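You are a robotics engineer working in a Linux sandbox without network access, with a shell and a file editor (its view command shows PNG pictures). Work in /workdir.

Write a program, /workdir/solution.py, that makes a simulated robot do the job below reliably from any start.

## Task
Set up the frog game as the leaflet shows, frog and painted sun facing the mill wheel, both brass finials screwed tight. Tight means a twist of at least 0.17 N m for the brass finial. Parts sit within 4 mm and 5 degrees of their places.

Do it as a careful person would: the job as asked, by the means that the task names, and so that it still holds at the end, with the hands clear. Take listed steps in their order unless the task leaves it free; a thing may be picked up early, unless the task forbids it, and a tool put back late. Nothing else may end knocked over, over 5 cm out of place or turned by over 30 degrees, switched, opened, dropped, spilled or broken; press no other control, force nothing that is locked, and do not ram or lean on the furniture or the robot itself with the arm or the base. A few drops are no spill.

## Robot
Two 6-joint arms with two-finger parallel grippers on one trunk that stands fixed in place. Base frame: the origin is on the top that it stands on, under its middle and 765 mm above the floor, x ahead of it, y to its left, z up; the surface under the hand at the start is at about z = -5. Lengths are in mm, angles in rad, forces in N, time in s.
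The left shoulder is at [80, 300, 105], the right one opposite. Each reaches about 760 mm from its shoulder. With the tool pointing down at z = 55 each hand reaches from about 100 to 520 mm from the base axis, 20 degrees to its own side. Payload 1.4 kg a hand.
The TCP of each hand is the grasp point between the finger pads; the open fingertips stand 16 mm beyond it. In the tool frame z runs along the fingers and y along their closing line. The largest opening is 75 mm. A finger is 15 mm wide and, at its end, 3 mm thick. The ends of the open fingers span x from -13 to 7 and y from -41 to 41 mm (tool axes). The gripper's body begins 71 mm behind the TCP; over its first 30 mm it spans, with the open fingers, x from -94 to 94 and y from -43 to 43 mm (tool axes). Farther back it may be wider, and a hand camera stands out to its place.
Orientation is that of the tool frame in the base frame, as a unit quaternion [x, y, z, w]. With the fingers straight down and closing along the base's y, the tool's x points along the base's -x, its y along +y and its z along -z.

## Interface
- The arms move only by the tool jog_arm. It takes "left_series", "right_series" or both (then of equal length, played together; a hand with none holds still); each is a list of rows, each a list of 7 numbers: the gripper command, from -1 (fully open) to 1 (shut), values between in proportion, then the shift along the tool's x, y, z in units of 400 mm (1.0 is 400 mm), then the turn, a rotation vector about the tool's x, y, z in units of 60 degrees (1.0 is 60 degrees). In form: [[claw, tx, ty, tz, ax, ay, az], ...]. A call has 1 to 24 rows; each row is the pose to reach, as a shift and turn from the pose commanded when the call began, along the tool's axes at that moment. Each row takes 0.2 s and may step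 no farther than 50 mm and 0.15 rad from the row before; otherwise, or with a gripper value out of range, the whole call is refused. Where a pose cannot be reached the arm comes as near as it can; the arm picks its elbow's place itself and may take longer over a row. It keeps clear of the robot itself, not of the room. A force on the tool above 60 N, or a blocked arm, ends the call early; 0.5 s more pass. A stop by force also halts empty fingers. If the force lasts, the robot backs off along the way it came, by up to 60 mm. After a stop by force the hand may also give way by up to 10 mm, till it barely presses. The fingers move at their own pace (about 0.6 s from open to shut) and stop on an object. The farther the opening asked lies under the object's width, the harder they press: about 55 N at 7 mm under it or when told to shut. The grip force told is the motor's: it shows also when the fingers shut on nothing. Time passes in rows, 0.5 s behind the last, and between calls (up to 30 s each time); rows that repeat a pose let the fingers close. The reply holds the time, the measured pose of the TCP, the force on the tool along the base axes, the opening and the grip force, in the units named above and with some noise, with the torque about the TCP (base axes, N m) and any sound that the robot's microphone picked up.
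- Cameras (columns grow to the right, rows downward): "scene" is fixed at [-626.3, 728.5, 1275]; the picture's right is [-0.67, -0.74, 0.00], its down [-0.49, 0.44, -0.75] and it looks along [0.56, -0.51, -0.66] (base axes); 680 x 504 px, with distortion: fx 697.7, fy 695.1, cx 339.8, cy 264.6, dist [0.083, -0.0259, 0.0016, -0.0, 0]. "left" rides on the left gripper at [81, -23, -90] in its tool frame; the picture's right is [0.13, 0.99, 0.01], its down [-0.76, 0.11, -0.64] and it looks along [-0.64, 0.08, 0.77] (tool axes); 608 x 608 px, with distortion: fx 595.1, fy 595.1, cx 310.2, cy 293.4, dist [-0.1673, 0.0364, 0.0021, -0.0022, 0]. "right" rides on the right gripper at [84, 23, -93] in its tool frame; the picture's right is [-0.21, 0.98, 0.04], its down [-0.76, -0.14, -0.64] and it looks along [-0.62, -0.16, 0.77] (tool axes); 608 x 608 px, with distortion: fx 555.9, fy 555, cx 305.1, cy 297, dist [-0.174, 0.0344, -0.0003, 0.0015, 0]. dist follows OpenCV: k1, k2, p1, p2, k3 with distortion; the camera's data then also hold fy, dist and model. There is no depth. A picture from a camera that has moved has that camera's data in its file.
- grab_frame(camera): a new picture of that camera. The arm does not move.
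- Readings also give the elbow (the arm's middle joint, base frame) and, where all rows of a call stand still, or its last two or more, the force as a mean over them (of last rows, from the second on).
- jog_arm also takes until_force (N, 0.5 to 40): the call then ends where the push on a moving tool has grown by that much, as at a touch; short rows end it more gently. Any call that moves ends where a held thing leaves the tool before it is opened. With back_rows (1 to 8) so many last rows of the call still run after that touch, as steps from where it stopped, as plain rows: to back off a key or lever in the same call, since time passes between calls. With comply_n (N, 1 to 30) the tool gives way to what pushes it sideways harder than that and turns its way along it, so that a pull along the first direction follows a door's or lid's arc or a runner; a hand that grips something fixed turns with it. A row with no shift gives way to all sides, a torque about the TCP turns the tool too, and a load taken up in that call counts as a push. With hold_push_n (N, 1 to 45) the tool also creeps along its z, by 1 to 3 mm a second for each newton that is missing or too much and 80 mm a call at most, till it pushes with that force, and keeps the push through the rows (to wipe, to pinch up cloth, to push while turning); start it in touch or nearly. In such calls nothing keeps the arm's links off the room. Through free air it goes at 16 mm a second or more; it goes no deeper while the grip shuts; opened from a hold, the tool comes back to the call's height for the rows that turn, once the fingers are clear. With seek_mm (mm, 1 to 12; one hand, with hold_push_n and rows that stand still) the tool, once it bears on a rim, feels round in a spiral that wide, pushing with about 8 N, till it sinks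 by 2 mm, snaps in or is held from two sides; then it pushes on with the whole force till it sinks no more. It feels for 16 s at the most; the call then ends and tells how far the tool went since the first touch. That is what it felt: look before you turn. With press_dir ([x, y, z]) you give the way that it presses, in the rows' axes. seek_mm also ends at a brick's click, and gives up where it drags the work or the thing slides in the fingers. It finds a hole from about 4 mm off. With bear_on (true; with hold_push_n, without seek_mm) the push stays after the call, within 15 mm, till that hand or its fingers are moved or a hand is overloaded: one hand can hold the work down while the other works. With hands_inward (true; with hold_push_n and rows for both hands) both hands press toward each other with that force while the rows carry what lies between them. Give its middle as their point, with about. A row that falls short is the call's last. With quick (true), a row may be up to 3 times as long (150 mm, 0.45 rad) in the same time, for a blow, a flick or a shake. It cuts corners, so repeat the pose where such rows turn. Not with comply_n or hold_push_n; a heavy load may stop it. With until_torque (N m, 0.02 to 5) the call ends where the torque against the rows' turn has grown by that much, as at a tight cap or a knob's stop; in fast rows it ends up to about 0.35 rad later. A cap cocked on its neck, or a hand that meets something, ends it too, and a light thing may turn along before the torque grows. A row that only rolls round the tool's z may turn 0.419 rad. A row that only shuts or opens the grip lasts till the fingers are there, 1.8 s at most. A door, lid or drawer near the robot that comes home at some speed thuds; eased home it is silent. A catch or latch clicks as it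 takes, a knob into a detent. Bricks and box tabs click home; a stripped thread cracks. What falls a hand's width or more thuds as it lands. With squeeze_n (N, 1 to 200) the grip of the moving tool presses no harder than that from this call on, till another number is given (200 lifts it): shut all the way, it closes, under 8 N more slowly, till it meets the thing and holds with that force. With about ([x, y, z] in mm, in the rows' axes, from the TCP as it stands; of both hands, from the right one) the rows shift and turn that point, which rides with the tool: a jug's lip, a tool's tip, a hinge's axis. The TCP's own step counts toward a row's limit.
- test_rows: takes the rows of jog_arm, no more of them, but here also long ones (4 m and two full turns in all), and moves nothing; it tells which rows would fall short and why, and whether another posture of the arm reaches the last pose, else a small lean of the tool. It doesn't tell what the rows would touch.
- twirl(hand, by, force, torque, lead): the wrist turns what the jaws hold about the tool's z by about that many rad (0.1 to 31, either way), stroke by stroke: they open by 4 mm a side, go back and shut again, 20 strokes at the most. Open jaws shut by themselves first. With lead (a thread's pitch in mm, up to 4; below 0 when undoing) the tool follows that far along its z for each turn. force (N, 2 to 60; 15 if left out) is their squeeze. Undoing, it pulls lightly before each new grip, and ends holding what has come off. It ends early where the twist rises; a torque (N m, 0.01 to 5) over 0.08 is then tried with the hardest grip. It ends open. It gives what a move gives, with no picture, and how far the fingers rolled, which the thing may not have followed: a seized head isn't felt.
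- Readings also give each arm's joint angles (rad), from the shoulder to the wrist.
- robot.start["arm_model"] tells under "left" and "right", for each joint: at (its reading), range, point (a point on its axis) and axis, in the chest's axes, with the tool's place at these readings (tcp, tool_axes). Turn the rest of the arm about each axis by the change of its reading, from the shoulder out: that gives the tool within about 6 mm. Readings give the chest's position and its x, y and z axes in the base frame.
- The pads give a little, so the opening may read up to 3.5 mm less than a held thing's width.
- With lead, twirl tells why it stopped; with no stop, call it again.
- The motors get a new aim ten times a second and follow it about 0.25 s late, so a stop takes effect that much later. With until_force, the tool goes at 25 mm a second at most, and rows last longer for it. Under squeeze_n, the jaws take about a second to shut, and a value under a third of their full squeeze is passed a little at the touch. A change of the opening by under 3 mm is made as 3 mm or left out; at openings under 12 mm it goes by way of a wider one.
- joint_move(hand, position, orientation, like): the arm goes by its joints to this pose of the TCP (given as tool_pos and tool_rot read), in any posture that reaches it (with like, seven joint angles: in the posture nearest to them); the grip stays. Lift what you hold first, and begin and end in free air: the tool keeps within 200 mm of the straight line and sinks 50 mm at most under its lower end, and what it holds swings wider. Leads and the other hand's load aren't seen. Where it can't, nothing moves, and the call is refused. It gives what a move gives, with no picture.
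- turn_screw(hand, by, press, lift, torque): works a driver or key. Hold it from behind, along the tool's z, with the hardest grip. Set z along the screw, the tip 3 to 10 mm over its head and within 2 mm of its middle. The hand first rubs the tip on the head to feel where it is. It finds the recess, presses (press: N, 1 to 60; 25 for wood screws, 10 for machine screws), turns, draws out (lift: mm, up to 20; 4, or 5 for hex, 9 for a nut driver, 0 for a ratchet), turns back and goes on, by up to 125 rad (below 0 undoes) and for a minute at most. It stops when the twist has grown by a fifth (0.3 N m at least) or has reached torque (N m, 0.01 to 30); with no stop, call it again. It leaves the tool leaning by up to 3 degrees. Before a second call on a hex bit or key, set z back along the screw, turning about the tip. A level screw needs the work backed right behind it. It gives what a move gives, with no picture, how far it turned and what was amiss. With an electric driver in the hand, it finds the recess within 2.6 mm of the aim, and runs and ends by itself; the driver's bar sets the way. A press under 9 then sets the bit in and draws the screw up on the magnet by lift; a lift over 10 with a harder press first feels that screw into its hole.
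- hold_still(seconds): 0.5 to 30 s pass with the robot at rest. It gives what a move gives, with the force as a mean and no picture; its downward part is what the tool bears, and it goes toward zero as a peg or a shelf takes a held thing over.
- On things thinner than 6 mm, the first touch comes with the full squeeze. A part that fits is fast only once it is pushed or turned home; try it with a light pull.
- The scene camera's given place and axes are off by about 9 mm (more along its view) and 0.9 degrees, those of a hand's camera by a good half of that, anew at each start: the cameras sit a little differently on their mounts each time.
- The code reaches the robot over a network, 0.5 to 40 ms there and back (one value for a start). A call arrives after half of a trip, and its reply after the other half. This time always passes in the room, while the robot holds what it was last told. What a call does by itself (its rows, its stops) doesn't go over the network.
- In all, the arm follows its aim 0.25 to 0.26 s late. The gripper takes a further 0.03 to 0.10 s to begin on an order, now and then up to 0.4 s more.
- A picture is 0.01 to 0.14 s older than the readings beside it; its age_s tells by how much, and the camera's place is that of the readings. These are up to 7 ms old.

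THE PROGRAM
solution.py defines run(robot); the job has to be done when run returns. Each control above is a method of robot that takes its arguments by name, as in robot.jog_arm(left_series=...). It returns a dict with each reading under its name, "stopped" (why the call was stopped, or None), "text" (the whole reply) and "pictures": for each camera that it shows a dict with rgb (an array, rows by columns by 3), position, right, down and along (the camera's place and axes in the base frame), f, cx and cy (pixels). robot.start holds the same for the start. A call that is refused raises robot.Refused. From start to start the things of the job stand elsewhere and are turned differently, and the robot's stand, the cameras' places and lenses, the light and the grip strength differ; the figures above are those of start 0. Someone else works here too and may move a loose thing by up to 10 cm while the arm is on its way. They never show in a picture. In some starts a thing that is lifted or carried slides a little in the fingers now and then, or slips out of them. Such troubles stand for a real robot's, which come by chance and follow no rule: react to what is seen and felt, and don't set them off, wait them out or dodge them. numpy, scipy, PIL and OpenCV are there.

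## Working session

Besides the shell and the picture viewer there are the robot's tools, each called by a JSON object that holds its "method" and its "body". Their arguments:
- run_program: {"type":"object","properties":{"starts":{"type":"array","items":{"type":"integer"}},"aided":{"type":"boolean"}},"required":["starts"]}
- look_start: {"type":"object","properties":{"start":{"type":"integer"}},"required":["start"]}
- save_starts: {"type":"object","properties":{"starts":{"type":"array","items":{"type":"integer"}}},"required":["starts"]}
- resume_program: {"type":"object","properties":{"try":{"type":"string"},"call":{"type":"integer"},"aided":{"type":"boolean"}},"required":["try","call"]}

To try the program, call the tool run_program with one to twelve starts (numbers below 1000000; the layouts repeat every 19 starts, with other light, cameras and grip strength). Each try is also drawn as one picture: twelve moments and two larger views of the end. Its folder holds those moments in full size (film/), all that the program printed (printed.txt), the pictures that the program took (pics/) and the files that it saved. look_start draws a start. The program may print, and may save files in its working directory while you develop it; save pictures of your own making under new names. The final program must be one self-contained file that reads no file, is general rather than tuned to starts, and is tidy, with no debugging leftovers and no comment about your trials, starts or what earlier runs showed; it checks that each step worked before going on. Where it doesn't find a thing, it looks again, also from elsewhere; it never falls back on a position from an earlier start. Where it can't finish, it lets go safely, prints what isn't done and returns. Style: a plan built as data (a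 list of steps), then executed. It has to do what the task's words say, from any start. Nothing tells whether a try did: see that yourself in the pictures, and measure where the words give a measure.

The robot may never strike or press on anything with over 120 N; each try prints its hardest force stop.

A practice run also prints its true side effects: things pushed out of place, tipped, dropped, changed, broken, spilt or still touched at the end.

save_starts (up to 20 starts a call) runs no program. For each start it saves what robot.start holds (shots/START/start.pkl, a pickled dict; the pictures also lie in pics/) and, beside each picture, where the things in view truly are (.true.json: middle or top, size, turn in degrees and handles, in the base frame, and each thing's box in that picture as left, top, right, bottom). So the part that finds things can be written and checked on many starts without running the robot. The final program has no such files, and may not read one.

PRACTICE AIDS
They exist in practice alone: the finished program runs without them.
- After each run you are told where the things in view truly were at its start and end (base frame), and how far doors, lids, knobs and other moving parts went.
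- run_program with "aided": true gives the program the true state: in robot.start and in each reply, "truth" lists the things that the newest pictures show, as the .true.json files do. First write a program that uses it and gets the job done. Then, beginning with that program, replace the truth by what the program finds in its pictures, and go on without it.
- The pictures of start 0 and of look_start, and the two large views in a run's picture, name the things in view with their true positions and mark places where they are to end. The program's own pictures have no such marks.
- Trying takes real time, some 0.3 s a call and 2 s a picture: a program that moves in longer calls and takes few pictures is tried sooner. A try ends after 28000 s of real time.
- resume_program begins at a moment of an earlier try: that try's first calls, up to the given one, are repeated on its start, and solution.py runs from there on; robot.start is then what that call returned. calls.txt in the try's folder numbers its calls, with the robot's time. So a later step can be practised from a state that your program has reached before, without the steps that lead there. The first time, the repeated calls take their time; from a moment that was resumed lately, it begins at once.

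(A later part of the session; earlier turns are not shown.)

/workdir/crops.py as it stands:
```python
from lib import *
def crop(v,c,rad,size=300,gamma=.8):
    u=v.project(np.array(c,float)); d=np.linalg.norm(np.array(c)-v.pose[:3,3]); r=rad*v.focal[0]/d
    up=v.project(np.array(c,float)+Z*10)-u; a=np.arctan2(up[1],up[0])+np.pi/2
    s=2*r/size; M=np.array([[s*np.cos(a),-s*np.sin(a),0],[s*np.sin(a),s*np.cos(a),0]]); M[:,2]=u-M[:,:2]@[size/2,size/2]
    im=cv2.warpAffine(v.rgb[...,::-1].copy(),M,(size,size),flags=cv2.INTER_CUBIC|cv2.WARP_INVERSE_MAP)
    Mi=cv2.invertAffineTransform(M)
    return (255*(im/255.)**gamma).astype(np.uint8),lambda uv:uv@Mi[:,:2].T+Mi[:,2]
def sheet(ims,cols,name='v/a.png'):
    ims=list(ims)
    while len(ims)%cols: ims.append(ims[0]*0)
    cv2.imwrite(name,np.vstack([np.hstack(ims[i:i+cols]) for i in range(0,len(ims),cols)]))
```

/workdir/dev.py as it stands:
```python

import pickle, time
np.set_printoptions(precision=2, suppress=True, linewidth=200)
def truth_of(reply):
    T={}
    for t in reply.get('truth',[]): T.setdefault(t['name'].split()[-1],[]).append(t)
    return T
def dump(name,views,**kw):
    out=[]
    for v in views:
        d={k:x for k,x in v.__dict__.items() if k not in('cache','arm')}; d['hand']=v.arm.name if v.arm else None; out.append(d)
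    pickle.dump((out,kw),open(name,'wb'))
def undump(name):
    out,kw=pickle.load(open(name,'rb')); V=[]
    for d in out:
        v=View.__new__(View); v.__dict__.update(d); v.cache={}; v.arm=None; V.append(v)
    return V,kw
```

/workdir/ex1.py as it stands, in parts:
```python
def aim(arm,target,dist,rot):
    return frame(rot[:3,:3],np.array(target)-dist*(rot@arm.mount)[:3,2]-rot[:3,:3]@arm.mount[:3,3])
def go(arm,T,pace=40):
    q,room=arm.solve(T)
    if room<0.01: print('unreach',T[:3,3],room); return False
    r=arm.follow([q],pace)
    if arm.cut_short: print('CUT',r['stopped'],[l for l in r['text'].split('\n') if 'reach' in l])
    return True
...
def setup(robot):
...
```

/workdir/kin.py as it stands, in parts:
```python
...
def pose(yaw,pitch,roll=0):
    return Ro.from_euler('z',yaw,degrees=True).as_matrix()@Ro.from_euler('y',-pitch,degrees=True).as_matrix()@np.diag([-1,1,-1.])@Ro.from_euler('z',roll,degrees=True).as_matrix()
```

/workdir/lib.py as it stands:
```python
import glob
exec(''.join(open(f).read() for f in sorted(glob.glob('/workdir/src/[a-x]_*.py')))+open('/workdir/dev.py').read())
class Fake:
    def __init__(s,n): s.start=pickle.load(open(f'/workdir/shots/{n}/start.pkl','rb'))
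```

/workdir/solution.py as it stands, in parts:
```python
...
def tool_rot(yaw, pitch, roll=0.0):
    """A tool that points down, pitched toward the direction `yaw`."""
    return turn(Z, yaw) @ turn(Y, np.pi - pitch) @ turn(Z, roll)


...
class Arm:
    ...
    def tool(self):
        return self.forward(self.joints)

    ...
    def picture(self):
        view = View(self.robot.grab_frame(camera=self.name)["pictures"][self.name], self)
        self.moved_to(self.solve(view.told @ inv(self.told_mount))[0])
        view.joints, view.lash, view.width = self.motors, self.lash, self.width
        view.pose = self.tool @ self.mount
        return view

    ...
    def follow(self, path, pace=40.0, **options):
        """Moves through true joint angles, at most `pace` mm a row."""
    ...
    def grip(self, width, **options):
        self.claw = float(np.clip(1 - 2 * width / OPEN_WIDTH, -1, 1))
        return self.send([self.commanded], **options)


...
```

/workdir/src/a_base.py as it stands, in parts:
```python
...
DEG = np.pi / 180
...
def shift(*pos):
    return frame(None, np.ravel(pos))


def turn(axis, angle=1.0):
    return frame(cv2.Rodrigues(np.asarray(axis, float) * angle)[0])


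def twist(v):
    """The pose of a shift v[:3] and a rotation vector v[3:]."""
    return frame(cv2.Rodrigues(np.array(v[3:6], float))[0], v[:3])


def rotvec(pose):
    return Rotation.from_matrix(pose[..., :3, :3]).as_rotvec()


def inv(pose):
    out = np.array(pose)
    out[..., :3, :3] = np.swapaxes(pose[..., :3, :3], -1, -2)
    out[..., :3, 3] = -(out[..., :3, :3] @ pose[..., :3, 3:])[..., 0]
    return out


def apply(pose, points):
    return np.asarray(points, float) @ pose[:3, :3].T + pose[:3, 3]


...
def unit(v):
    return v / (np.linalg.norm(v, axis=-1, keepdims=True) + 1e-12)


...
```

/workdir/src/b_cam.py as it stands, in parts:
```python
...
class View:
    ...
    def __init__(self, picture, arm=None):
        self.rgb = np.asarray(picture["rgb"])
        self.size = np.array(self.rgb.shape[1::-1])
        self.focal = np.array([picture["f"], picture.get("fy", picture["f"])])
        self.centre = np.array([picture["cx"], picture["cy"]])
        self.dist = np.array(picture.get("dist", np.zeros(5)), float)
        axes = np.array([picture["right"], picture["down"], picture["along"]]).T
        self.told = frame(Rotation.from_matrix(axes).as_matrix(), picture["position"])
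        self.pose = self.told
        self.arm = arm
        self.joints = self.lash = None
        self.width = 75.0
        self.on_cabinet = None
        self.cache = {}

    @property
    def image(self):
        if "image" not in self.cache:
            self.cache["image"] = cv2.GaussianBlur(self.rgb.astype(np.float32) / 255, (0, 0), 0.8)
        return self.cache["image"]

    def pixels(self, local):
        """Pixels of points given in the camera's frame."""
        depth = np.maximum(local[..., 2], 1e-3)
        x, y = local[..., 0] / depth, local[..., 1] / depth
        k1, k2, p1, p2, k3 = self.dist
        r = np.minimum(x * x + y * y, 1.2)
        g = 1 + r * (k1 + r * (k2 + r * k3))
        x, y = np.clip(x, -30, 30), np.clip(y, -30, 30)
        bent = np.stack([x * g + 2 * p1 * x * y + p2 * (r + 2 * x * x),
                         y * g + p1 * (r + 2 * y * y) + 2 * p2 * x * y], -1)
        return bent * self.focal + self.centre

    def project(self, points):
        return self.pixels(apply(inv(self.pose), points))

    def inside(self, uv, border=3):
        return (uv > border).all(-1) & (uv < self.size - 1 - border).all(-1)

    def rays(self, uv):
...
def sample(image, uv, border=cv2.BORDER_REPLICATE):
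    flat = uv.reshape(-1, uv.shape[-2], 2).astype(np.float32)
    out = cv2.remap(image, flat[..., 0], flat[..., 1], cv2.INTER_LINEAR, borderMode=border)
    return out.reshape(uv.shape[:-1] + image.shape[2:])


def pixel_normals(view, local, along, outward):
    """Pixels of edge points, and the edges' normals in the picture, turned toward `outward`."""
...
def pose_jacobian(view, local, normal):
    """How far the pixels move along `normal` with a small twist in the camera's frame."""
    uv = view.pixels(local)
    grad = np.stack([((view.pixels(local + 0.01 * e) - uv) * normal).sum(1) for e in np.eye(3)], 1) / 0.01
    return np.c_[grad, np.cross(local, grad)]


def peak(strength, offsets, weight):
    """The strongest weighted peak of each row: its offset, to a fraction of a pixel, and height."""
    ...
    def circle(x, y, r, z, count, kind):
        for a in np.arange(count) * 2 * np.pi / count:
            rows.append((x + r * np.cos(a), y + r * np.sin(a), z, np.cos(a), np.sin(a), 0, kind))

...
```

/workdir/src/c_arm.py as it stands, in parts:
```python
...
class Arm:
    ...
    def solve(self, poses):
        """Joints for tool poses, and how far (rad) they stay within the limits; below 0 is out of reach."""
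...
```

View /workdir/v/a.png

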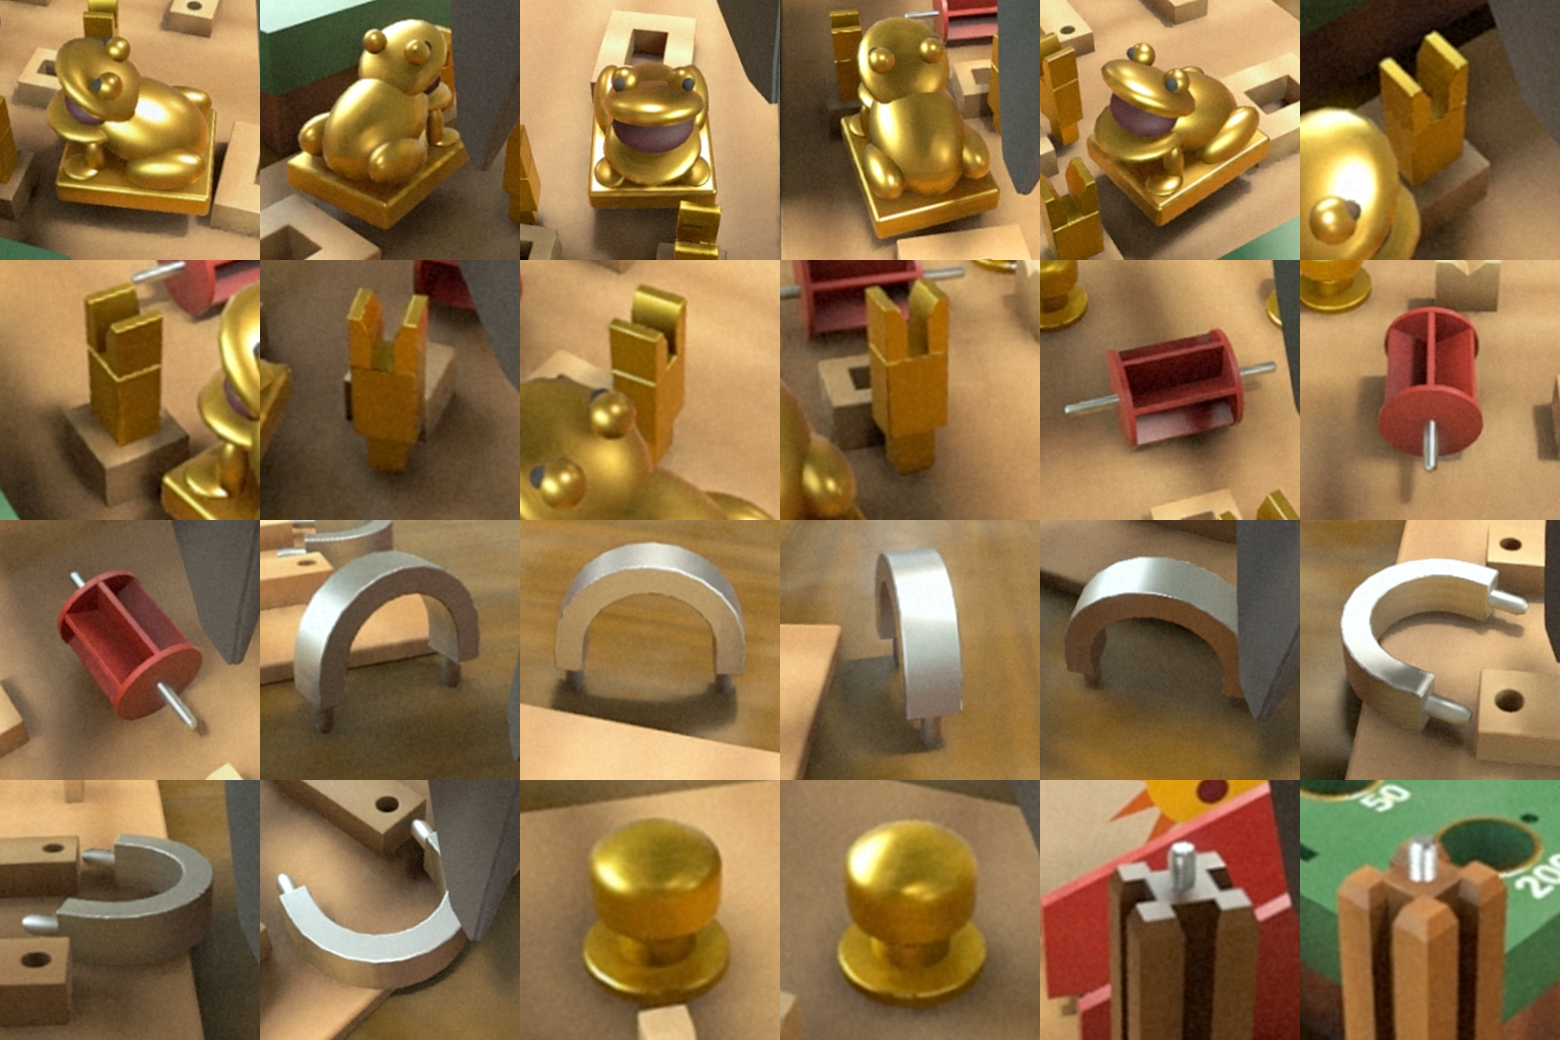

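```bash
cd /workdir; cat > src/b_solid.py <<'E'


# ---------------------------------------------------------------- shapes

def block(x, y, z):
    return np.array(list(itertools.product(x, y, z)), float)


def tiers(*levels):
    """Oblongs (half length, half width, height) around the z axis."""
    return np.vstack([block((-a, a), (-b, b), (z,)) for a, b, z in levels])


def lathe(*levels, sides=24):
    """Circles (radius, height) around the z axis."""
    a = np.arange(sides) * 2 * np.pi / sides
    return np.vstack([np.c_[r * np.cos(a), r * np.sin(a), np.full(sides, z)] for r, z in levels])


def egg(centre, radii, pitch=0.0):
    ball = lathe(*[(np.sin(a), np.cos(a)) for a in (np.arange(7) + 0.5) * np.pi / 7], sides=14) * 1.015
    return apply(shift(centre) @ turn(Y, pitch), ball * radii)


def slab(outline, low, high):
    """An outline in x and z, drawn out along y."""
    return np.array([(x, y, z) for x, z in outline for y in (low, high)], float)


def mirrored(piece, axis):
    return [piece, piece * (1 - 2 * axis)]


class Solid:
    """A union of convex pieces, each given by its corners, with points along its edges."""

    def __init__(self, pieces, step=2.0):
        self.pieces = pieces
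        self.corners = np.vstack(pieces)
        planes, edges, first = [], [], 0
        for piece in pieces:
            hull = ConvexHull(piece)
            planes.append(np.unique(hull.equations.round(4) + 0.0, axis=0))
            for i, k in itertools.product(range(len(hull.simplices)), range(3)):
                j = hull.neighbors[i, k]
                if j > i and hull.equations[i, :3] @ hull.equations[j, :3] < 0.9999:
                    a, b = first + np.delete(hull.simplices[i], k)
                    length = np.linalg.norm(self.corners[a] - self.corners[b])
                    count = int(length / step + 0.5) or 1
                    edges += [(a, b, (n + 0.5) / count, length / count, *hull.equations[i, :3], *hull.equations[j, :3])
                              for n in range(count)]
            first += len(piece)
        self.planes = np.vstack(planes).astype(np.float32)
        self.starts = np.cumsum([0] + [len(p) for p in planes[:-1]])
        edges = np.array(edges)
        a, b = self.corners[edges[:, 0].astype(int)], self.corners[edges[:, 1].astype(int)]
        points, one, two = a + edges[:, 2:3] * (b - a), edges[:, 4:7], edges[:, 7:10]
        bare = np.all([self.distance(points + 0.1 * unit(way)) > 0.01
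                       for way in (one + two, one - 0.4 * two, two - 0.4 * one)], 0)
        self.points, self.along, self.length = points[bare], unit(b - a)[bare], edges[bare, 3]
        self.one, self.two = one[bare], two[bare]
        self.sharp = (self.one * self.two).sum(1) < 0.75
        self.edges = edges[bare]
        self.middle = (self.corners.min(0) + self.corners.max(0)) / 2
        self.radius = np.linalg.norm(self.corners - self.middle, axis=1).max()

    def distance(self, points):
        """No more than the distance of points from the surface; below 0 inside."""
        height = points.astype(np.float32) @ self.planes[:, :3].T + self.planes[:, 3]
        return np.maximum.reduceat(height, self.starts, -1).min(-1)

    def hides(self, points, eye, margin=-0.15):
        """Whether the solid, grown by `margin`, lies between points and an eye."""
        way = unit(eye - points)
        ahead = ((self.middle - points) * way).sum(1).clip(0)
        near = np.linalg.norm(points + ahead[:, None] * way - self.middle, axis=1) < self.radius + 2 * abs(margin)
        hidden = np.zeros(len(points), bool)
        if near.any():
            height = points[near].astype(np.float32) @ self.planes[:, :3].T + self.planes[:, 3] - np.float32(margin)
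            slope = way[near].astype(np.float32) @ self.planes[:, :3].T
            cut = -height / np.where(np.abs(slope) < 1e-6, 1e-6, slope)
            entry = np.maximum.reduceat(np.where(slope < -1e-6, cut, 0), self.starts, 1)
            leave = np.minimum.reduceat(np.where(slope < -1e-6, np.inf, cut), self.starts, 1)
            within = entry < np.linalg.norm(eye - points[near], axis=1)[:, None]
            hidden[near] = ((leave > np.maximum(entry, 0)) & within).any(1)
        return hidden

    def outline(self, eye):
        """The edge points that show from an eye, and which of them lie on a rim."""
        way = eye - self.points
        one, two = (way * self.one).sum(1) > 0, (way * self.two).sum(1) > 0
        shown = np.flatnonzero((one != two) | (one & self.sharp))
        shown = shown[~self.hides(self.points[shown], eye)]
        return shown, (one != two)[shown]


def edge_profiles(view, uv, normal, offsets):
    """How sharply the colour changes across edge points, at offsets along their normals."""
    line = uv[:, None] + np.r_[offsets[0] - 0.7, offsets, offsets[-1] + 0.7][None, :, None] * normal[:, None]
    aside = 1.5 * normal[:, None, ::-1] * [1, -1]
    colour = sum(sample(view.tones, line + k * aside) for k in (-1, 0, 1)) / 3
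    return np.linalg.norm(colour[:, 2:] - colour[:, :-2], axis=2) / 1.4


def shown_edges(view, solid, pose, screens):
    """The solid's edge points that a view shows past the (solid, pose, margin) in `screens`."""
    eye = view.pose[:3, 3]
    index, rim = solid.outline(apply(inv(pose), eye))
    seen = inv(view.pose) @ pose
    local = apply(seen, solid.points[index])
    keep = view.inside(view.pixels(local), 6) & (local[:, 2] > 20)
    for other, placed, margin in screens:
        back = inv(placed)
        keep[keep] = ~other.hides(apply(back @ pose, solid.points[index[keep]]), apply(back, eye), margin)
    index, rim, local = index[keep], rim[keep], local[keep]
    along = solid.along[index] @ seen[:3, :3].T
    uv, normal = pixel_normals(view, local, along, (solid.one + solid.two)[index] @ seen[:3, :3].T)
    weight = solid.length[index] * np.linalg.norm(np.cross(along, unit(local)), axis=1) * np.where(rim, 1.0, 0.5)
    return index, uv, normal, weight


@dataclass
class Fit:
    pose: np.ndarray
    score: float
    shown: float
    info: np.ndarray = None
    slips: np.ndarray = None


def fit_solid(views, solid, pose, doubt, screens=(), reaches=(8, 5, 3, 2, 2), wobble=0.6, start=None):
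    """Refines a pose on the edges in several views.

    `doubt` is a 6 x 6 matrix whose columns are the twists by which `pose` may be off, and
    each view may be off sideways by `wobble` mm.  The score is the share of the outline
    that the pictures bear out; `shown` is the outline's length in all views.
    """
    count = len(views)
    free, slips = np.zeros(6), np.zeros((count, 2))
    if start is not None:
        step = inv(pose) @ start
        free = np.linalg.lstsq(doubt, np.r_[step[:3, 3], rotvec(step)], rcond=1e-6)[0]
    scales = [wobble * v.focal[0] / np.linalg.norm(v.pose[:3, 3] - pose[:3, 3]) for v in views]
    for reach in reaches:
        placed, rows = pose @ twist(doubt @ free), []
        offsets = np.arange(-np.ceil(reach / 0.7) - 1, np.ceil(reach / 0.7) + 1.1) * 0.7
        for k, view in enumerate(views):
            index, uv, normal, weight = shown_edges(view, solid, placed, [*screens, *view.screens])
            if len(index) < 4:
                continue
            strength = edge_profiles(view, uv + scales[k] * slips[k], normal, offsets)
            found, height, _ = peak(strength, offsets, np.exp(-0.9 * (offsets / reach) ** 2) / np.sqrt(strength + 0.02))
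            seen = inv(view.pose) @ placed
            grad = pose_jacobian(view, apply(seen, solid.points[index]), normal)[:, :3] @ seen[:3, :3]
            jac = np.zeros((len(index), 6 + 2 * count))
            jac[:, :6] = np.c_[grad, np.cross(solid.points[index], grad)] @ doubt
            jac[:, 6 + 2 * k:8 + 2 * k] = scales[k] * normal
            rows.append((jac, found, weight, np.clip((height - view.grain) / (2 * view.grain), 0, 1)))
        if not rows:
            return Fit(placed, 0.0, 0.0, np.eye(6), slips)
        jac, found, weight, trust = (np.concatenate(r) for r in zip(*rows))
        now, step = np.r_[free, slips.ravel()], np.zeros(6 + 2 * count)
        for _ in range(4):
            pull = weight * trust / (1 + (3 * (jac @ step - found) / reach) ** 2) / reach
            info = (jac.T * pull) @ jac + np.eye(len(now))
            step = np.linalg.solve(info, (jac.T * pull) @ found - now)
        free, slips = free + step[:6], slips + step[6:].reshape(-1, 2)
    agree = trust * np.exp(-0.5 * ((jac @ step - found) / 0.9) ** 2)
    return Fit(pose @ twist(doubt @ free), (weight * agree).sum() / weight.sum(), weight.sum(), info[:6, :6],
               slips * np.array(scales)[:, None])
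E
python3 - <<'E'
s=open('/workdir/src/b_cam.py').read()
s=s.replace('''        self.on_cabinet = None
        self.cache = {}
''','''        self.on_cabinet = None
        self.screens = []
        self.cache = {}
''')
s=s.replace('''    def pixels(self, local):''','''    @property
    def tones(self):
        """Brightness and two hues, on scales on which light and shade count little."""
        if "tones" not in self.cache:
            mix = np.array([[0.33, 0.33, 0.33], [0.7, -0.7, 0], [0.35, 0.35, -0.7]], np.float32)
            self.cache["tones"] = np.log(self.image + 0.12) @ mix.T
        return self.cache["tones"]

    @property
    def grain(self):
        """The slope of the tones that noise alone gives."""
        if "grain" not in self.cache:
            steps = np.linalg.norm(self.tones[::4, 2:] - self.tones[::4, :-2], axis=2) / 2
            self.cache["grain"] = 0.004 + float(np.median(steps))
        return self.cache["grain"]

    def pixels(self, local):''')
open('/workdir/src/b_cam.py','w').write(s)
s=open('/workdir/dev.py').read()
s=s.replace("if k not in('cache','arm')","if k not in('cache','arm','screens')").replace("v.arm=None;","v.arm=None; v.screens=[];")
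open('/workdir/dev.py','w').write(s)
E
cat > mfit.py <<'E'
from crops import *
def draw(v,solid,pose,rad,size=300,slip=(0,0),screens=(),c=None,col=(0,255,0)):
    im,f=crop(v,apply(pose,solid.middle) if c is None else c,rad,size)
    idx,uv,n,w=shown_edges(v,solid,pose,[*screens,*v.screens])
    for p in f(uv+slip): cv2.circle(im,tuple((p*8).astype(int)),4,col,-1,cv2.LINE_AA,3)
    return im
def bundle(build,p0,sig,groups,reaches=(10,8,6,4,3,3,2,2,2),wobble=.6,step=1.5,verbose=True):
    """groups: list of dict(views,pose,doubt,screens). fits shape params + poses + slips"""
    names=list(p0); p=np.array([p0[k] for k in names],float); pz=p.copy(); sg=np.array([sig.get(k,sig['*']) for k in names]); P=len(p)
    B=lambda p:build(type('P',(),dict(zip(names,p))))
    for g in groups: g['free']=np.zeros(6); g['slips']=np.zeros((len(g['views']),2)); g['p0']=g['pose']
    N=P+sum(6+2*len(g['views']) for g in groups)
    for reach in reaches:
        S=Solid(B(p),step); dC=np.stack([(np.vstack(B(p+e*sg*1e-3))-S.corners)/1e-3 for e in np.eye(P)],-1)
        rows=[]; o=P; now=[(p-pz)/sg]
        offsets=np.arange(-np.ceil(reach/.7)-1,np.ceil(reach/.7)+1.1)*.7
        for g in groups:
            placed=g['pose']=g['p0']@twist(g['doubt']@g['free']); now+=[g['free'],g['slips'].ravel()]; g['px']=[]
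            for k,v in enumerate(g['views']):
                sc=wobble*v.focal[0]/np.linalg.norm(v.pose[:3,3]-placed[:3,3]); g['px'].append(sc*g['slips'][k])
                idx,uv,n,w=shown_edges(v,S,placed,[*g.get('screens',()),*v.screens])
                if len(idx)<4: continue
                st=edge_profiles(v,uv+sc*g['slips'][k],n,offsets)
                f,h,_=peak(st,offsets,np.exp(-.9*(offsets/reach)**2)/np.sqrt(st+.02))
                seen=inv(v.pose)@placed
                gr=pose_jacobian(v,apply(seen,S.points[idx]),n)[:,:3]@seen[:3,:3]
                J=np.zeros((len(idx),N)); e=S.edges[idx]; u=e[:,2,None,None]
                J[:,:P]=np.einsum('ni,nip->np',gr,(1-u)*dC[e[:,0].astype(int)]+u*dC[e[:,1].astype(int)])
                J[:,o:o+6]=np.c_[gr,np.cross(S.points[idx],gr)]@g['doubt']; J[:,o+6+2*k:o+8+2*k]=sc*n
                rows.append((J,f,w,np.clip((h-v.grain)/(2*v.grain),0,1)))
            o+=6+2*len(g['views'])
        J,f,w,t=(np.concatenate(r) for r in zip(*rows)); now=np.concatenate(now); d=np.zeros(N)
        for _ in range(4):
            pull=w*t/(1+(3*(J@d-f)/reach)**2)/reach
            info=(J.T*pull)@J+np.eye(N); d=np.linalg.solve(info,(J.T*pull)@f-now)
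        p=p+d[:P]*sg; o=P
        for g in groups:
            g['free']=g['free']+d[o:o+6]; n=2*len(g['views']); g['slips']=g['slips']+d[o+6:o+6+n].reshape(-1,2); o+=6+n
    sd=np.sqrt(np.diag(np.linalg.inv(info)))[:P]*sg
    if verbose: print('score %.2f'%((w*t*np.exp(-.5*((J@d-f)/.9)**2)).sum()/w.sum()),', '.join('%s=%.2f(%.2f)'%a for a in zip(names,p,sd)))
    return dict(zip(names,p.round(2).tolist())),Solid(B(p),step)
def show(S,groups,rad,size=300): return [draw(v,S,g['pose'],rad,size,px,g.get('screens',())) for g in groups for v,px in zip(g['views'],g['px'])]
def D(*a): return np.diag(np.array(a,float)*[1,1,1,DEG,DEG,DEG])
def fingers(w):
    f=np.array([(x,w/2+y*t,z) for x,z,t in((7,15,3),(-13,15,3),(-55,-35,16),(-94,-52,30),(7,-52,30),(7,-25,12)) for y in(0,1)],float)
    return mirrored(f,Y)+[block((-94,7),(-68,68),(-85,-56))]
E
cat > t2.py <<'E'
from mfit import *
V,kw=undump('runs/009_start2/views.pkl'); T=kw['T']; F,k2=undump('runs/009_start2/fing.pkl')
mount=k2['mounts']['right'][1]; G=Solid(fingers(75))
for v in V: v.screens=[(G,v.pose@inv(mount),2.)]
print([round(v.grain,3) for v in V[::6]])
for k in T: print(k,[(t['centre'],t['yaw'],t['tilt'],t['foot_top_z']) for t in T[k]])
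off=np.array([12,-4,-2])
def frog(p):
    return [tiers((31,23,0),(31,23,p.h)),tiers((11.7,7.7,0),(11.7,7.7,-12)),
      egg((p.bx,0,p.bz),(p.ba,p.bb,p.bc),p.bp),egg((p.ux,0,p.uz),(p.ua,p.ub,p.uc),p.up),egg((p.lx,0,p.lz),(p.la,p.lb,p.lc),p.lp),
      *mirrored(egg((p.hx,p.hy,p.hz),(p.ha,p.hb,p.hc),p.hp),Y),*mirrored(egg((p.ex,p.ey,p.ez),(p.er,)*3),Y),egg((p.mx,0,p.mz),(p.ma,p.mb,p.mc))]
p0=dict(h=7,bx=6,bz=21,ba=23,bb=17,bc=15,bp=.3,ux=-14,uz=43,ua=17,ub=17,uc=7,up=.45,lx=-16,lz=27,la=15,lb=16,lc=5,lp=0,hx=13,hy=16,hz=14,ha=15,hb=7,hc=8,hp=0,ex=-11,ey=10,ez=51,er=4.5,mx=-15,mz=34,ma=12,mb=13,mc=7)
t=T['frog'][0]
S=Solid([tiers((31,23,0),(31,23,7))])
P=shift(*(np.array(t['centre'])+off)[:2],t['foot_top_z'][0]+12-2)@turn(Z,(t['yaw']+90)*DEG)
S2=Solid(frog(type('P',(),p0)))
f=fit_solid(V[:5],S,P,D(5,5,5,1,1,3),[(Solid(S2.pieces[2:]),P,1.)],(15,10,8,5,3,2)); print(f.pose[:3,3]-P[:3,3],f.score,f.slips)
sheet([draw(v,S2,f.pose,48,310,s) for v,s in zip(V[:5],f.slips)],5)
pickle.dump(f.pose,open('frogpose.pkl','wb'))
E
python3 t2.py
```

```text
[0.013, 0.014, 0.013, 0.013, 0.013, 0.012, 0.012, 0.013]
cabinet [([472.0, -211.0, 27.0], -85.0, 0, [-4.0, 58.0])]
post [([302.0, -34.0, 74.0], 95.0, 0, [6.0, 143.0]), ([442.0, -23.0, 74.0], 9.0, 0, [6.0, 143.0])]
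fence [([362.0, 91.0, 60.0], -85.0, 0, [7.0, 114.0]), ([367.0, 31.0, 60.0], -85.0, 0, [7.0, 114.0])]
fork [([412.0, -407.0, 31.0], -85.0, 0, [6.0, 56.0]), ([395.0, -474.0, 30.0], -166.0, 0, [5.0, 55.0])]
bridge [([224.0, -601.0, 20.0], -71.0, 0, [-4.0, 45.0]), ([350.0, -611.0, 13.0], -15.0, 90, [5.0, 21.0])]
panel [([358.0, 151.0, 73.0], 5.0, 0, [11.0, 136.0])]
wheel [([470.0, -469.0, 21.0], 95.0, 0, [5.0, 37.0])]
frog [([364.0, -430.0, 38.0], 103.0, 0, [5.0, 72.0])]
finial [([514.0, -530.0, 21.0], 124.0, 0, [5.0, 37.0]), ([538.0, -433.0, 21.0], -150.0, 0, [5.0, 37.0])]
bottle [([593.0, 288.0, 103.0], 53.0, 0, [-4.0, 210.0])]
capper [([361.0, 487.0, 181.0], 5.0, 0, [-4.0, 366.0])]
[-0.27 -1.25  1.35] 0.4816336783716403 [[-1.14  1.13]
 [ 3.91 -1.42]
 [-2.1  -5.07]
 [-2.54  3.49]
 [ 0.84  2.03]]
```

View /workdir/v/a.png

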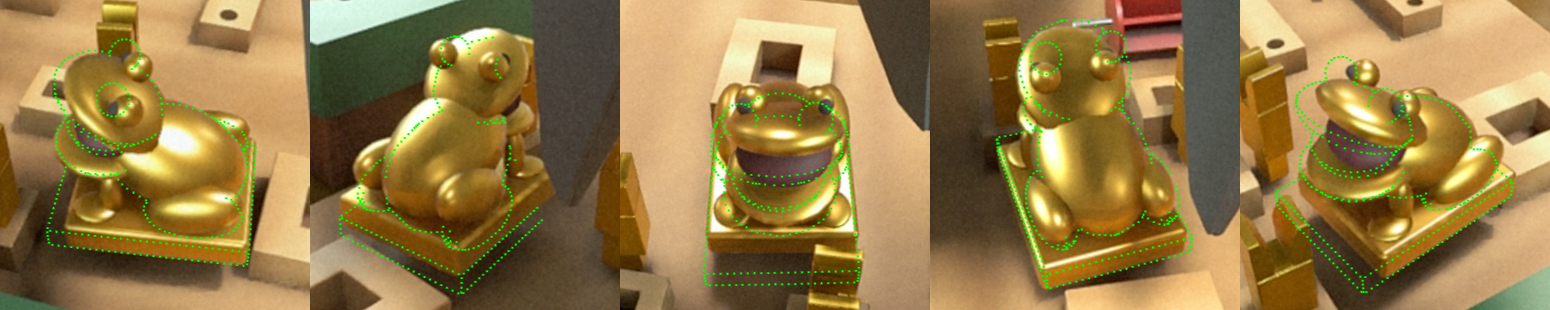

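```bash
cd /workdir; cat > t2.py <<'E'
from mfit import *
V,kw=undump('runs/009_start2/views.pkl'); T=kw['T']; F,k2=undump('runs/009_start2/fing.pkl')
mount=k2['mounts']['right'][1]; G=Solid(fingers(75))
for v in V: v.screens=[(G,v.pose@inv(mount),2.)]
off=np.array([12,-4,-2])
def frog(p):
    return [tiers((p.a,p.b,0),(p.a,p.b,p.h)),tiers((11.7,7.7,0),(11.7,7.7,-12)),
      egg((p.bx,0,p.bz),(p.ba,p.bb,p.bc),p.bp),egg((p.ux,0,p.uz),(p.ua,p.ub,p.uc),p.up),egg((p.lx,0,p.lz),(p.la,p.lb,p.lc),p.lp),
      *mirrored(egg((p.hx,p.hy,p.hz),(p.ha,p.hb,p.hc),p.hp),Y),*mirrored(egg((p.ex,p.ey,p.ez),(p.er,)*3),Y),egg((p.mx,0,p.mz),(p.ma,p.mb,p.mc))]
p0=dict(a=28,b=23,h=8,bx=4,bz=21,ba=23,bb=17,bc=15,bp=.3,ux=-15,uz=41,ua=17,ub=17,uc=7,up=.45,lx=-18,lz=26,la=15,lb=16,lc=5,lp=0,hx=11,hy=16,hz=14,ha=15,hb=7,hc=8,hp=0,ex=-10,ey=10,ez=48,er=4.5,mx=-17,mz=33,ma=12,mb=13,mc=7)
t=T['frog'][0]
P=shift(*(np.array(t['centre'])+off)[:2],t['foot_top_z'][0]+12)@turn(Z,(t['yaw']+90)*DEG)@shift(3,0,0)
g=[dict(views=V[:5],pose=P,doubt=D(3,3,3,.5,.5,2))]
p,S=bundle(frog,p0,{'*':2,'bp':.2,'up':.2,'lp':.2,'hp':.2},g,(14,12,10,8,8,6,6,4,3,3,2,2))
print(g[0]['free'],g[0]['slips'],S.corners.min(0),S.corners.max(0))
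ims=show(S,g,48,310)
def fork(p):
    return [tiers((p.a,p.b,0),(p.a,p.b,p.h)),tiers((p.ta,p.tb,0),(p.ta,p.tb,-p.t1),(p.ta-p.tc,p.tb-p.tc,-p.t2)),
      *mirrored(slab([(p.g,p.h),(p.a,p.h),(p.a,p.top),(p.g2,p.top),(p.g,p.h2)],-p.b,p.b),X)]
p0=dict(a=8,b=6,h=24,ta=4.8,tb=3.8,t1=10,t2=12,tc=1,g=2.6,g2=5.5,top=38,h2=33)
g=[dict(views=V[5+5*i:10+5*i],pose=shift(*(np.array(t['centre'])+off)[:2],t['foot_top_z'][0]+11)@turn(Z,(t['yaw']+90)*DEG),doubt=D(3,3,3,.5,.5,2)) for i,t in enumerate(T['fork'])]
for x in g: x['screens']=[(S,P,1)]
p,S=bundle(fork,p0,{'*':1},g,(12,10,8,6,6,4,3,3,2,2))
ims+=show(S,g,32,310)
sheet(ims,5)
E
python3 t2.py
```

```text
score 0.67 a=26.92(0.08), b=22.10(0.07), h=11.11(0.14), bx=3.07(0.25), bz=21.85(0.25), ba=24.91(0.43), bb=16.73(0.15), bc=15.15(0.18), bp=0.49(0.02), ux=-16.23(0.17), uz=40.38(0.18), ua=16.68(0.22), ub=17.56(0.11), uc=10.88(0.19), up=0.43(0.02), lx=-17.22(0.38), lz=27.45(0.32), la=16.47(0.42), lb=16.15(0.14), lc=4.16(0.66), lp=-0.09(0.03), hx=13.51(0.16), hy=16.85(0.09), hz=14.78(0.25), ha=15.93(0.17), hb=6.27(0.13), hc=9.94(0.33), hp=-0.01(0.02), ex=-9.90(0.19), ey=9.03(0.11), ez=47.54(0.21), er=4.48(0.10), mx=-15.60(0.70), mz=32.70(0.73), ma=10.73(0.91), mb=13.35(0.69), mc=3.66(0.63)
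[ 0.54 -0.07  0.62  0.36 -0.38 -0.09] [[ 0.64 -0.19]
 [ 1.    1.73]
 [ 0.28 -0.27]
 [-0.77 -0.34]
 [ 0.82 -0.11]] [-33.87 -23.05 -12.  ] [29.68 23.05 52.61]
score 0.77 a=7.79(0.04), b=5.66(0.04), h=22.11(0.24), ta=4.89(0.11), tb=4.11(0.14), t1=10.00(0.90), t2=13.04(0.35), tc=0.45(0.21), g=2.70(0.08), g2=4.73(0.08), top=35.48(0.15), h2=31.40(0.39)
```

View /workdir/v/a.png

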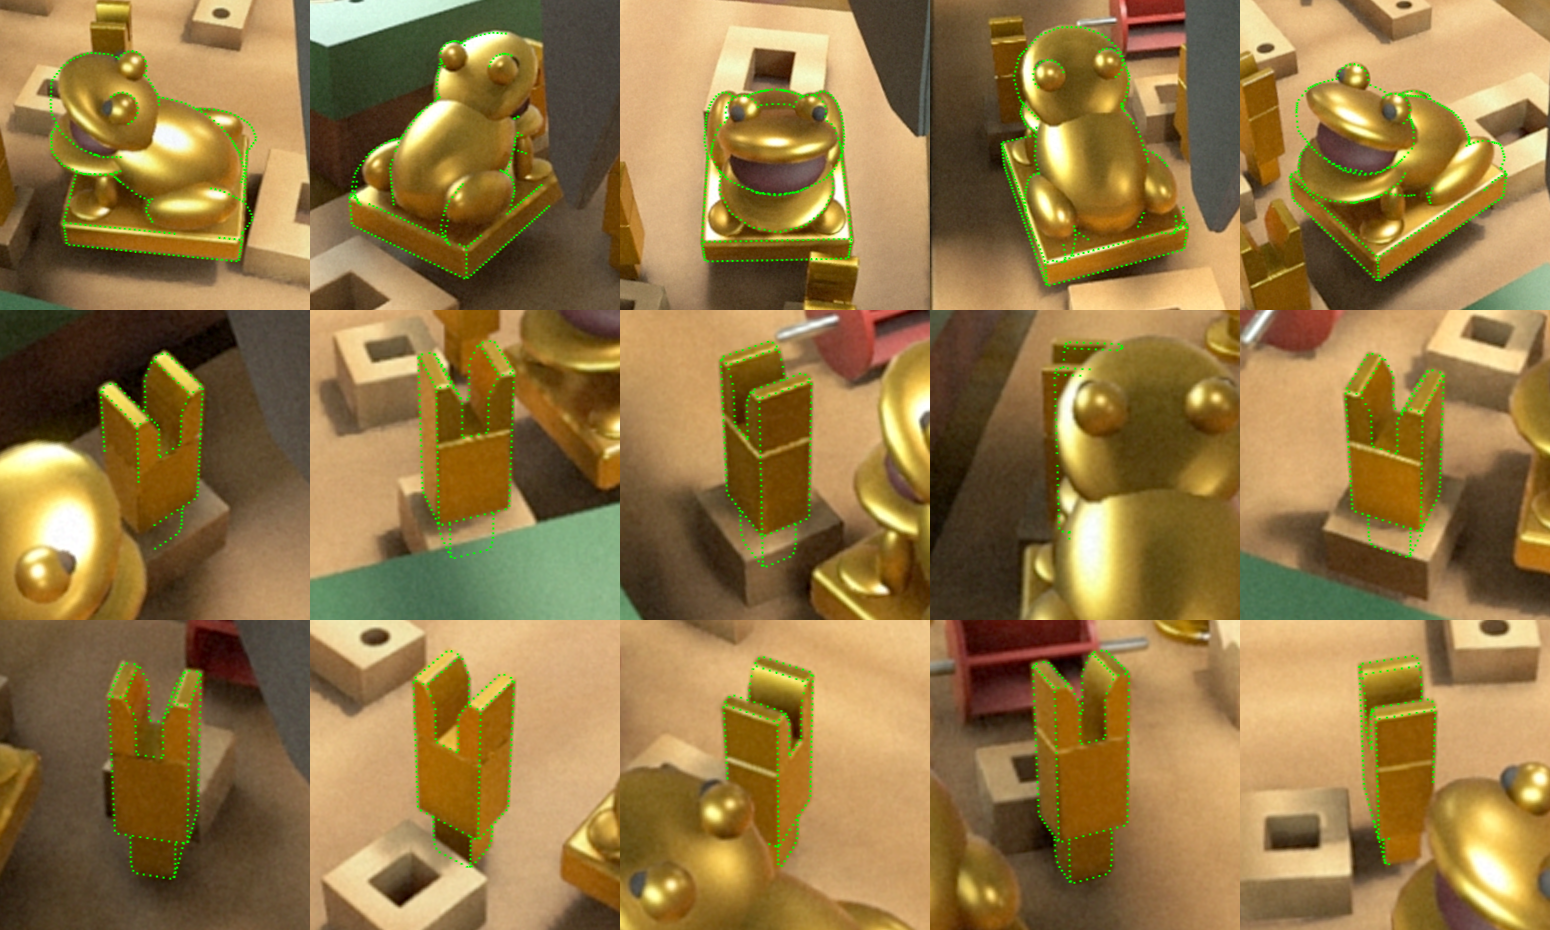

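```bash
cd /workdir; cat > t3.py <<'E'
from mfit import *
V,kw=undump('runs/009_start2/views.pkl'); T=kw['T']; F,k2=undump('runs/009_start2/fing.pkl')
mount=k2['mounts']['right'][1]; G=Solid(fingers(75))
for v in V: v.screens=[(G,v.pose@inv(mount),2.)]
off=np.array([12,-4,-2]); ims=[]
def wheel(p):
    lay=turn(X,np.pi/2)
    return [apply(lay,q) for q in [*mirrored(lathe((p.r,p.a),(p.r,p.b)),Z),lathe((p.ar,-p.al),(p.ar,p.al),sides=10),
        tiers((p.pr,p.pt,-p.a),(p.pr,p.pt,p.a)),tiers((p.pt,p.pr,-p.a),(p.pt,p.pr,p.a))]]
p0=dict(r=16,a=17,b=20,ar=2,al=35,pr=15.5,pt=1.2)
t=T['wheel'][0]; P=shift(np.array(t['centre'])+off)@turn(Z,(t['yaw']+90)*DEG)
S=Solid(wheel(type('P',(),p0)))
f=max([fit_solid(V[15:20],S,P@turn(Y,a*DEG),D(3,3,3,2,10,2),reaches=(12,8,5,3,2)) for a in range(0,90,15)],key=lambda f:f.score)
g=[dict(views=V[15:20],pose=f.pose,doubt=D(3,3,3,1,5,2))]
p,S=bundle(wheel,p0,{'*':1},g); ims+=show(S,g,42,260)[:3]
def bridge(p):
    arc=np.linspace(0,np.pi,11); ring=[[(r*np.cos(a),p.c+r*np.sin(a)) for r in(p.ri,p.ro)] for a in arc]
    return [*[slab(a+b,-p.w,p.w) for a,b in zip(ring,ring[1:])],*mirrored(block((p.ri,p.ro),(-p.w,p.w),(0,p.c)),X),
      *mirrored(lathe((p.pr,0),(p.pr,-p.p1),(p.pe,-p.p2),sides=10)+[p.px,0,0],X)]
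p0=dict(c=8,ri=20,ro=29,w=8,pr=2.8,p1=9,p2=12,pe=1.6,px=24)
S=Solid(bridge(type('P',(),p0))); g=[]
for i,t in enumerate(T['bridge']):
    vs=V[20+5*i:25+5*i]
    fs=[fit_solid(vs,S,shift(np.array(t['centre'])+off)@turn(Z,(t['yaw']+a)*DEG)@turn(X,t['tilt']*DEG)@shift(-S.middle),D(3,3,3,2,2,3),reaches=(14,10,8,5,3,2)) for a in(0,90,180,270)]
    print([round(f.score,2) for f in fs]); g.append(dict(views=vs,pose=max(fs,key=lambda f:f.score).pose,doubt=D(3,3,3,1,1,2)))
p,S=bundle(bridge,p0,{'*':1},g); ims+=show(S,g,40,260)[1:8]
def finial(p):
    return [lathe((p.fr,0),(p.fr,p.fh)),lathe((p.nr,p.fh),(p.nr,p.k0),sides=16),lathe((p.kr,p.k0),(p.kr,p.k1),(p.kr*.87,p.k1+p.d*.5),(p.kr*.5,p.k1+p.d*.87),(.5,p.k1+p.d))]
p0=dict(fr=15,fh=3,nr=7,k0=12,kr=12,k1=26,d=6)
g=[dict(views=V[30+5*i:35+5*i],pose=shift(*(np.array(t['centre'])+off)[:2],t['foot_top_z'][0]-2),doubt=D(3,3,3,.5,.5,.01)) for i,t in enumerate(T['finial'])]
p,S=bundle(finial,p0,{'*':1},g,(14,10,8,6,4,3,3,2,2)); ims+=show(S,g,26,260)[3:7]
def post(p):
    c=np.vstack([block((p.g,p.a),(p.g,p.a),(-100,-p.ch)),block((p.g2,p.a),(p.g2,p.a),(0,))])
    return [tiers((p.c,p.c,-100),(p.c,p.c,0)),*[apply(turn(Z,k*np.pi/2),c) for k in range(4)],lathe((p.sr,0),(p.sr,p.sh),sides=12)]
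p0=dict(g=3.8,g2=6,a=13,ch=4,c=7,sr=3,sh=10)
g=[dict(views=V[40+4*i:44+4*i],pose=shift(*(np.array(t['centre'])+off)[:2],t['foot_top_z'][1]-12)@turn(Z,t['yaw']*DEG),doubt=D(3,3,3,.5,.5,2)) for i,t in enumerate(T['post'])]
p,S=bundle(post,p0,{'*':1},g,(14,10,8,6,4,3,3,2,2)); 
ims+=[draw(v,S,x['pose'],26,260,px,c=x['pose'][:3,3]-5*Z) for x in g for v,px in list(zip(x['views'],x['px']))[:2]]
sheet(ims,6)
E
python3 t3.py
```

```text
score 0.66 r=15.77(0.07), a=16.51(0.07), b=17.94(0.07), ar=0.76(0.05), al=35.39(0.24), pr=15.33(0.06), pt=1.53(0.07)
[np.float64(0.64), np.float64(0.14), np.float64(0.64), np.float64(0.14)]
[np.float64(0.52), np.float64(0.23), np.float64(0.2), np.float64(0.26)]
score 0.78 c=7.74(0.08), ri=20.23(0.05), ro=28.87(0.05), w=7.75(0.03), pr=3.01(0.05), p1=9.71(0.35), p2=12.17(0.16), pe=1.82(0.16), px=23.98(0.06)
score 0.74 fr=14.99(0.05), fh=2.55(0.11), nr=7.00(1.00), k0=8.53(0.16), kr=12.44(0.06), k1=24.98(0.22), d=4.32(0.38)
score 0.81 g=3.19(0.03), g2=4.69(0.08), a=12.99(0.02), ch=4.47(0.46), c=7.17(0.08), sr=2.86(0.07), sh=8.64(0.15)
```

View /workdir/v/a.png

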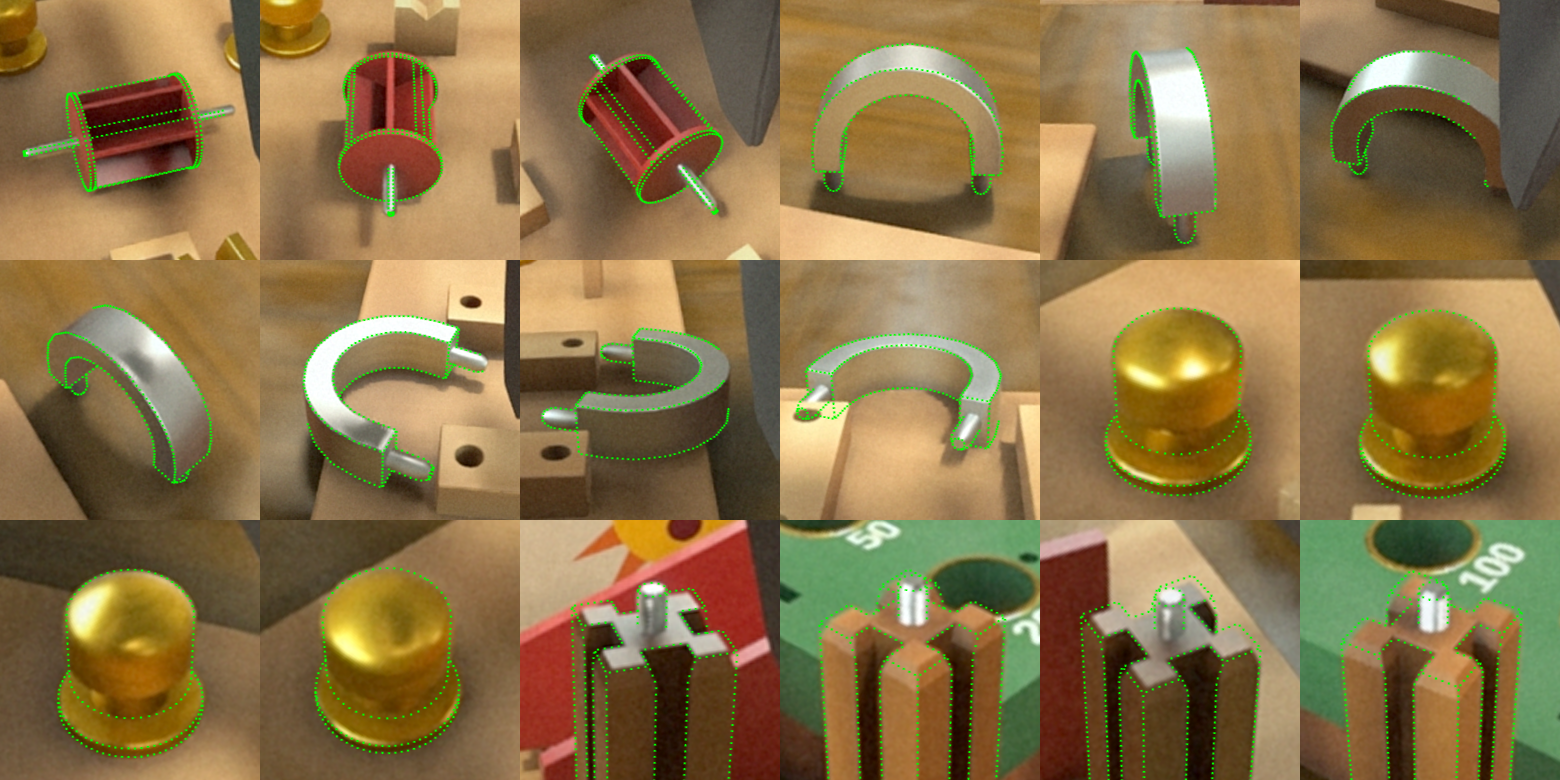

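```bash
cd /workdir; cat > ex3.py <<'E'
def run(robot):
    R,L,cab,T,views=setup(robot)
    out=[]; rng=np.random.default_rng(2)
    def orbit(arm,name,c,n,dr,zmin,ok):
        c=np.array(c,float); got=[]
        for it in range(4000):
            rot=tool_rot(*rng.uniform([-180,-10,-110],[180,70,110])*DEG); P=aim(arm,c,rng.uniform(*dr),rot)
            pts=apply(P,[[0,0,16],[84,23,-93],[100,23,-93],[-94,0,-50],[0,41,16],[0,-41,16]])
            if pts[:,2].min()<zmin or not ok(pts) or arm.solve(P)[1]<.06 or np.hypot(pts[:,0]-60,pts[:,1]-300*arm.side).min()<130: continue
            got.append(P)
        if not got: print('none',name); return
        sel=[got[0]]
        while len(sel)<n: sel.append(max(got,key=lambda P:min(np.linalg.norm((P@arm.mount)[:3,2]-(S@arm.mount)[:3,2]) for S in sel)))
        for P in sel:
            q=arm.solve(P)[0]; up=q.copy(); up[1]-=.2
            arm.follow([up,q]); v=arm.picture(); v.name=name; v.target=c; out.append(v); arm.follow([up])
    f=np.mean([t['centre'] for t in T['fence']],0)
    go(R,shift(220,-480,220)@tool_rot(-.7,.45))
    orbit(L,'rack',f,9,(260,400),165,lambda p:p[:,1].max()<330 and p[:,0].max()<470 and p[:,0].min()>90)
    orbit(L,'panel',T['panel'][0]['centre'],4,(240,330),160,lambda p:p[:,1].max()<350 and p[:,0].max()<470 and p[:,0].min()>90)
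    go(L,shift(200,330,260)@tool_rot(0,.5))
    go(R,shift(260,-330,240)@tool_rot(0,.55))
    orbit(R,'rack',f-[0,40,0],8,(240,400),165,lambda p:p[:,1].max()<150 and p[:,0].max()<520 and p[:,0].min()>90)
    go(R,shift(260,-330,240)@tool_rot(0,.55))
    b=apply(cab,[-60,-290,-55])
    orbit(R,'board',b,8,(300,420),110,lambda p:p[:,0].max()<500 and p[:,0].min()>90 and p[:,1].max()<-200)
    orbit(R,'leaflet',apply(cab,[220,-200,60]),4,(380,480),120,lambda p:p[:,0].max()<480 and p[:,0].min()>90 and p[:,1].max()<-100)
    dump('views.pkl',out,cab=cab,T=T,mounts={a.name:(a.told_mount,a.mount) for a in(R,L)})
    dump('cal.pkl',views,cab=cab)
    P=cab@shift(-85,0,50)@tool_rot(0,.1)
    go(R,shift(0,0,40)@P); R.grip(0); line(R,P); line(R,shift(0,0,-48)@P)
    for d in (10,15,20,25,30):
        r=line(R,cab@shift(-85-d,0,2)@tool_rot(0,.1),3,until_force=30); print(d,apply(inv(cab),R.tool[:3,3]),R.force,r['stopped'])
        if r['stopped']: break
    line(R,cab@shift(-85-d+10,0,2)@tool_rot(0,.1),5); line(R,shift(0,0,60)@R.tool)
E
cat src/[a-x]_*.py dev.py ex1.py ex3.py > solution.py
```

```text
(no output)
```

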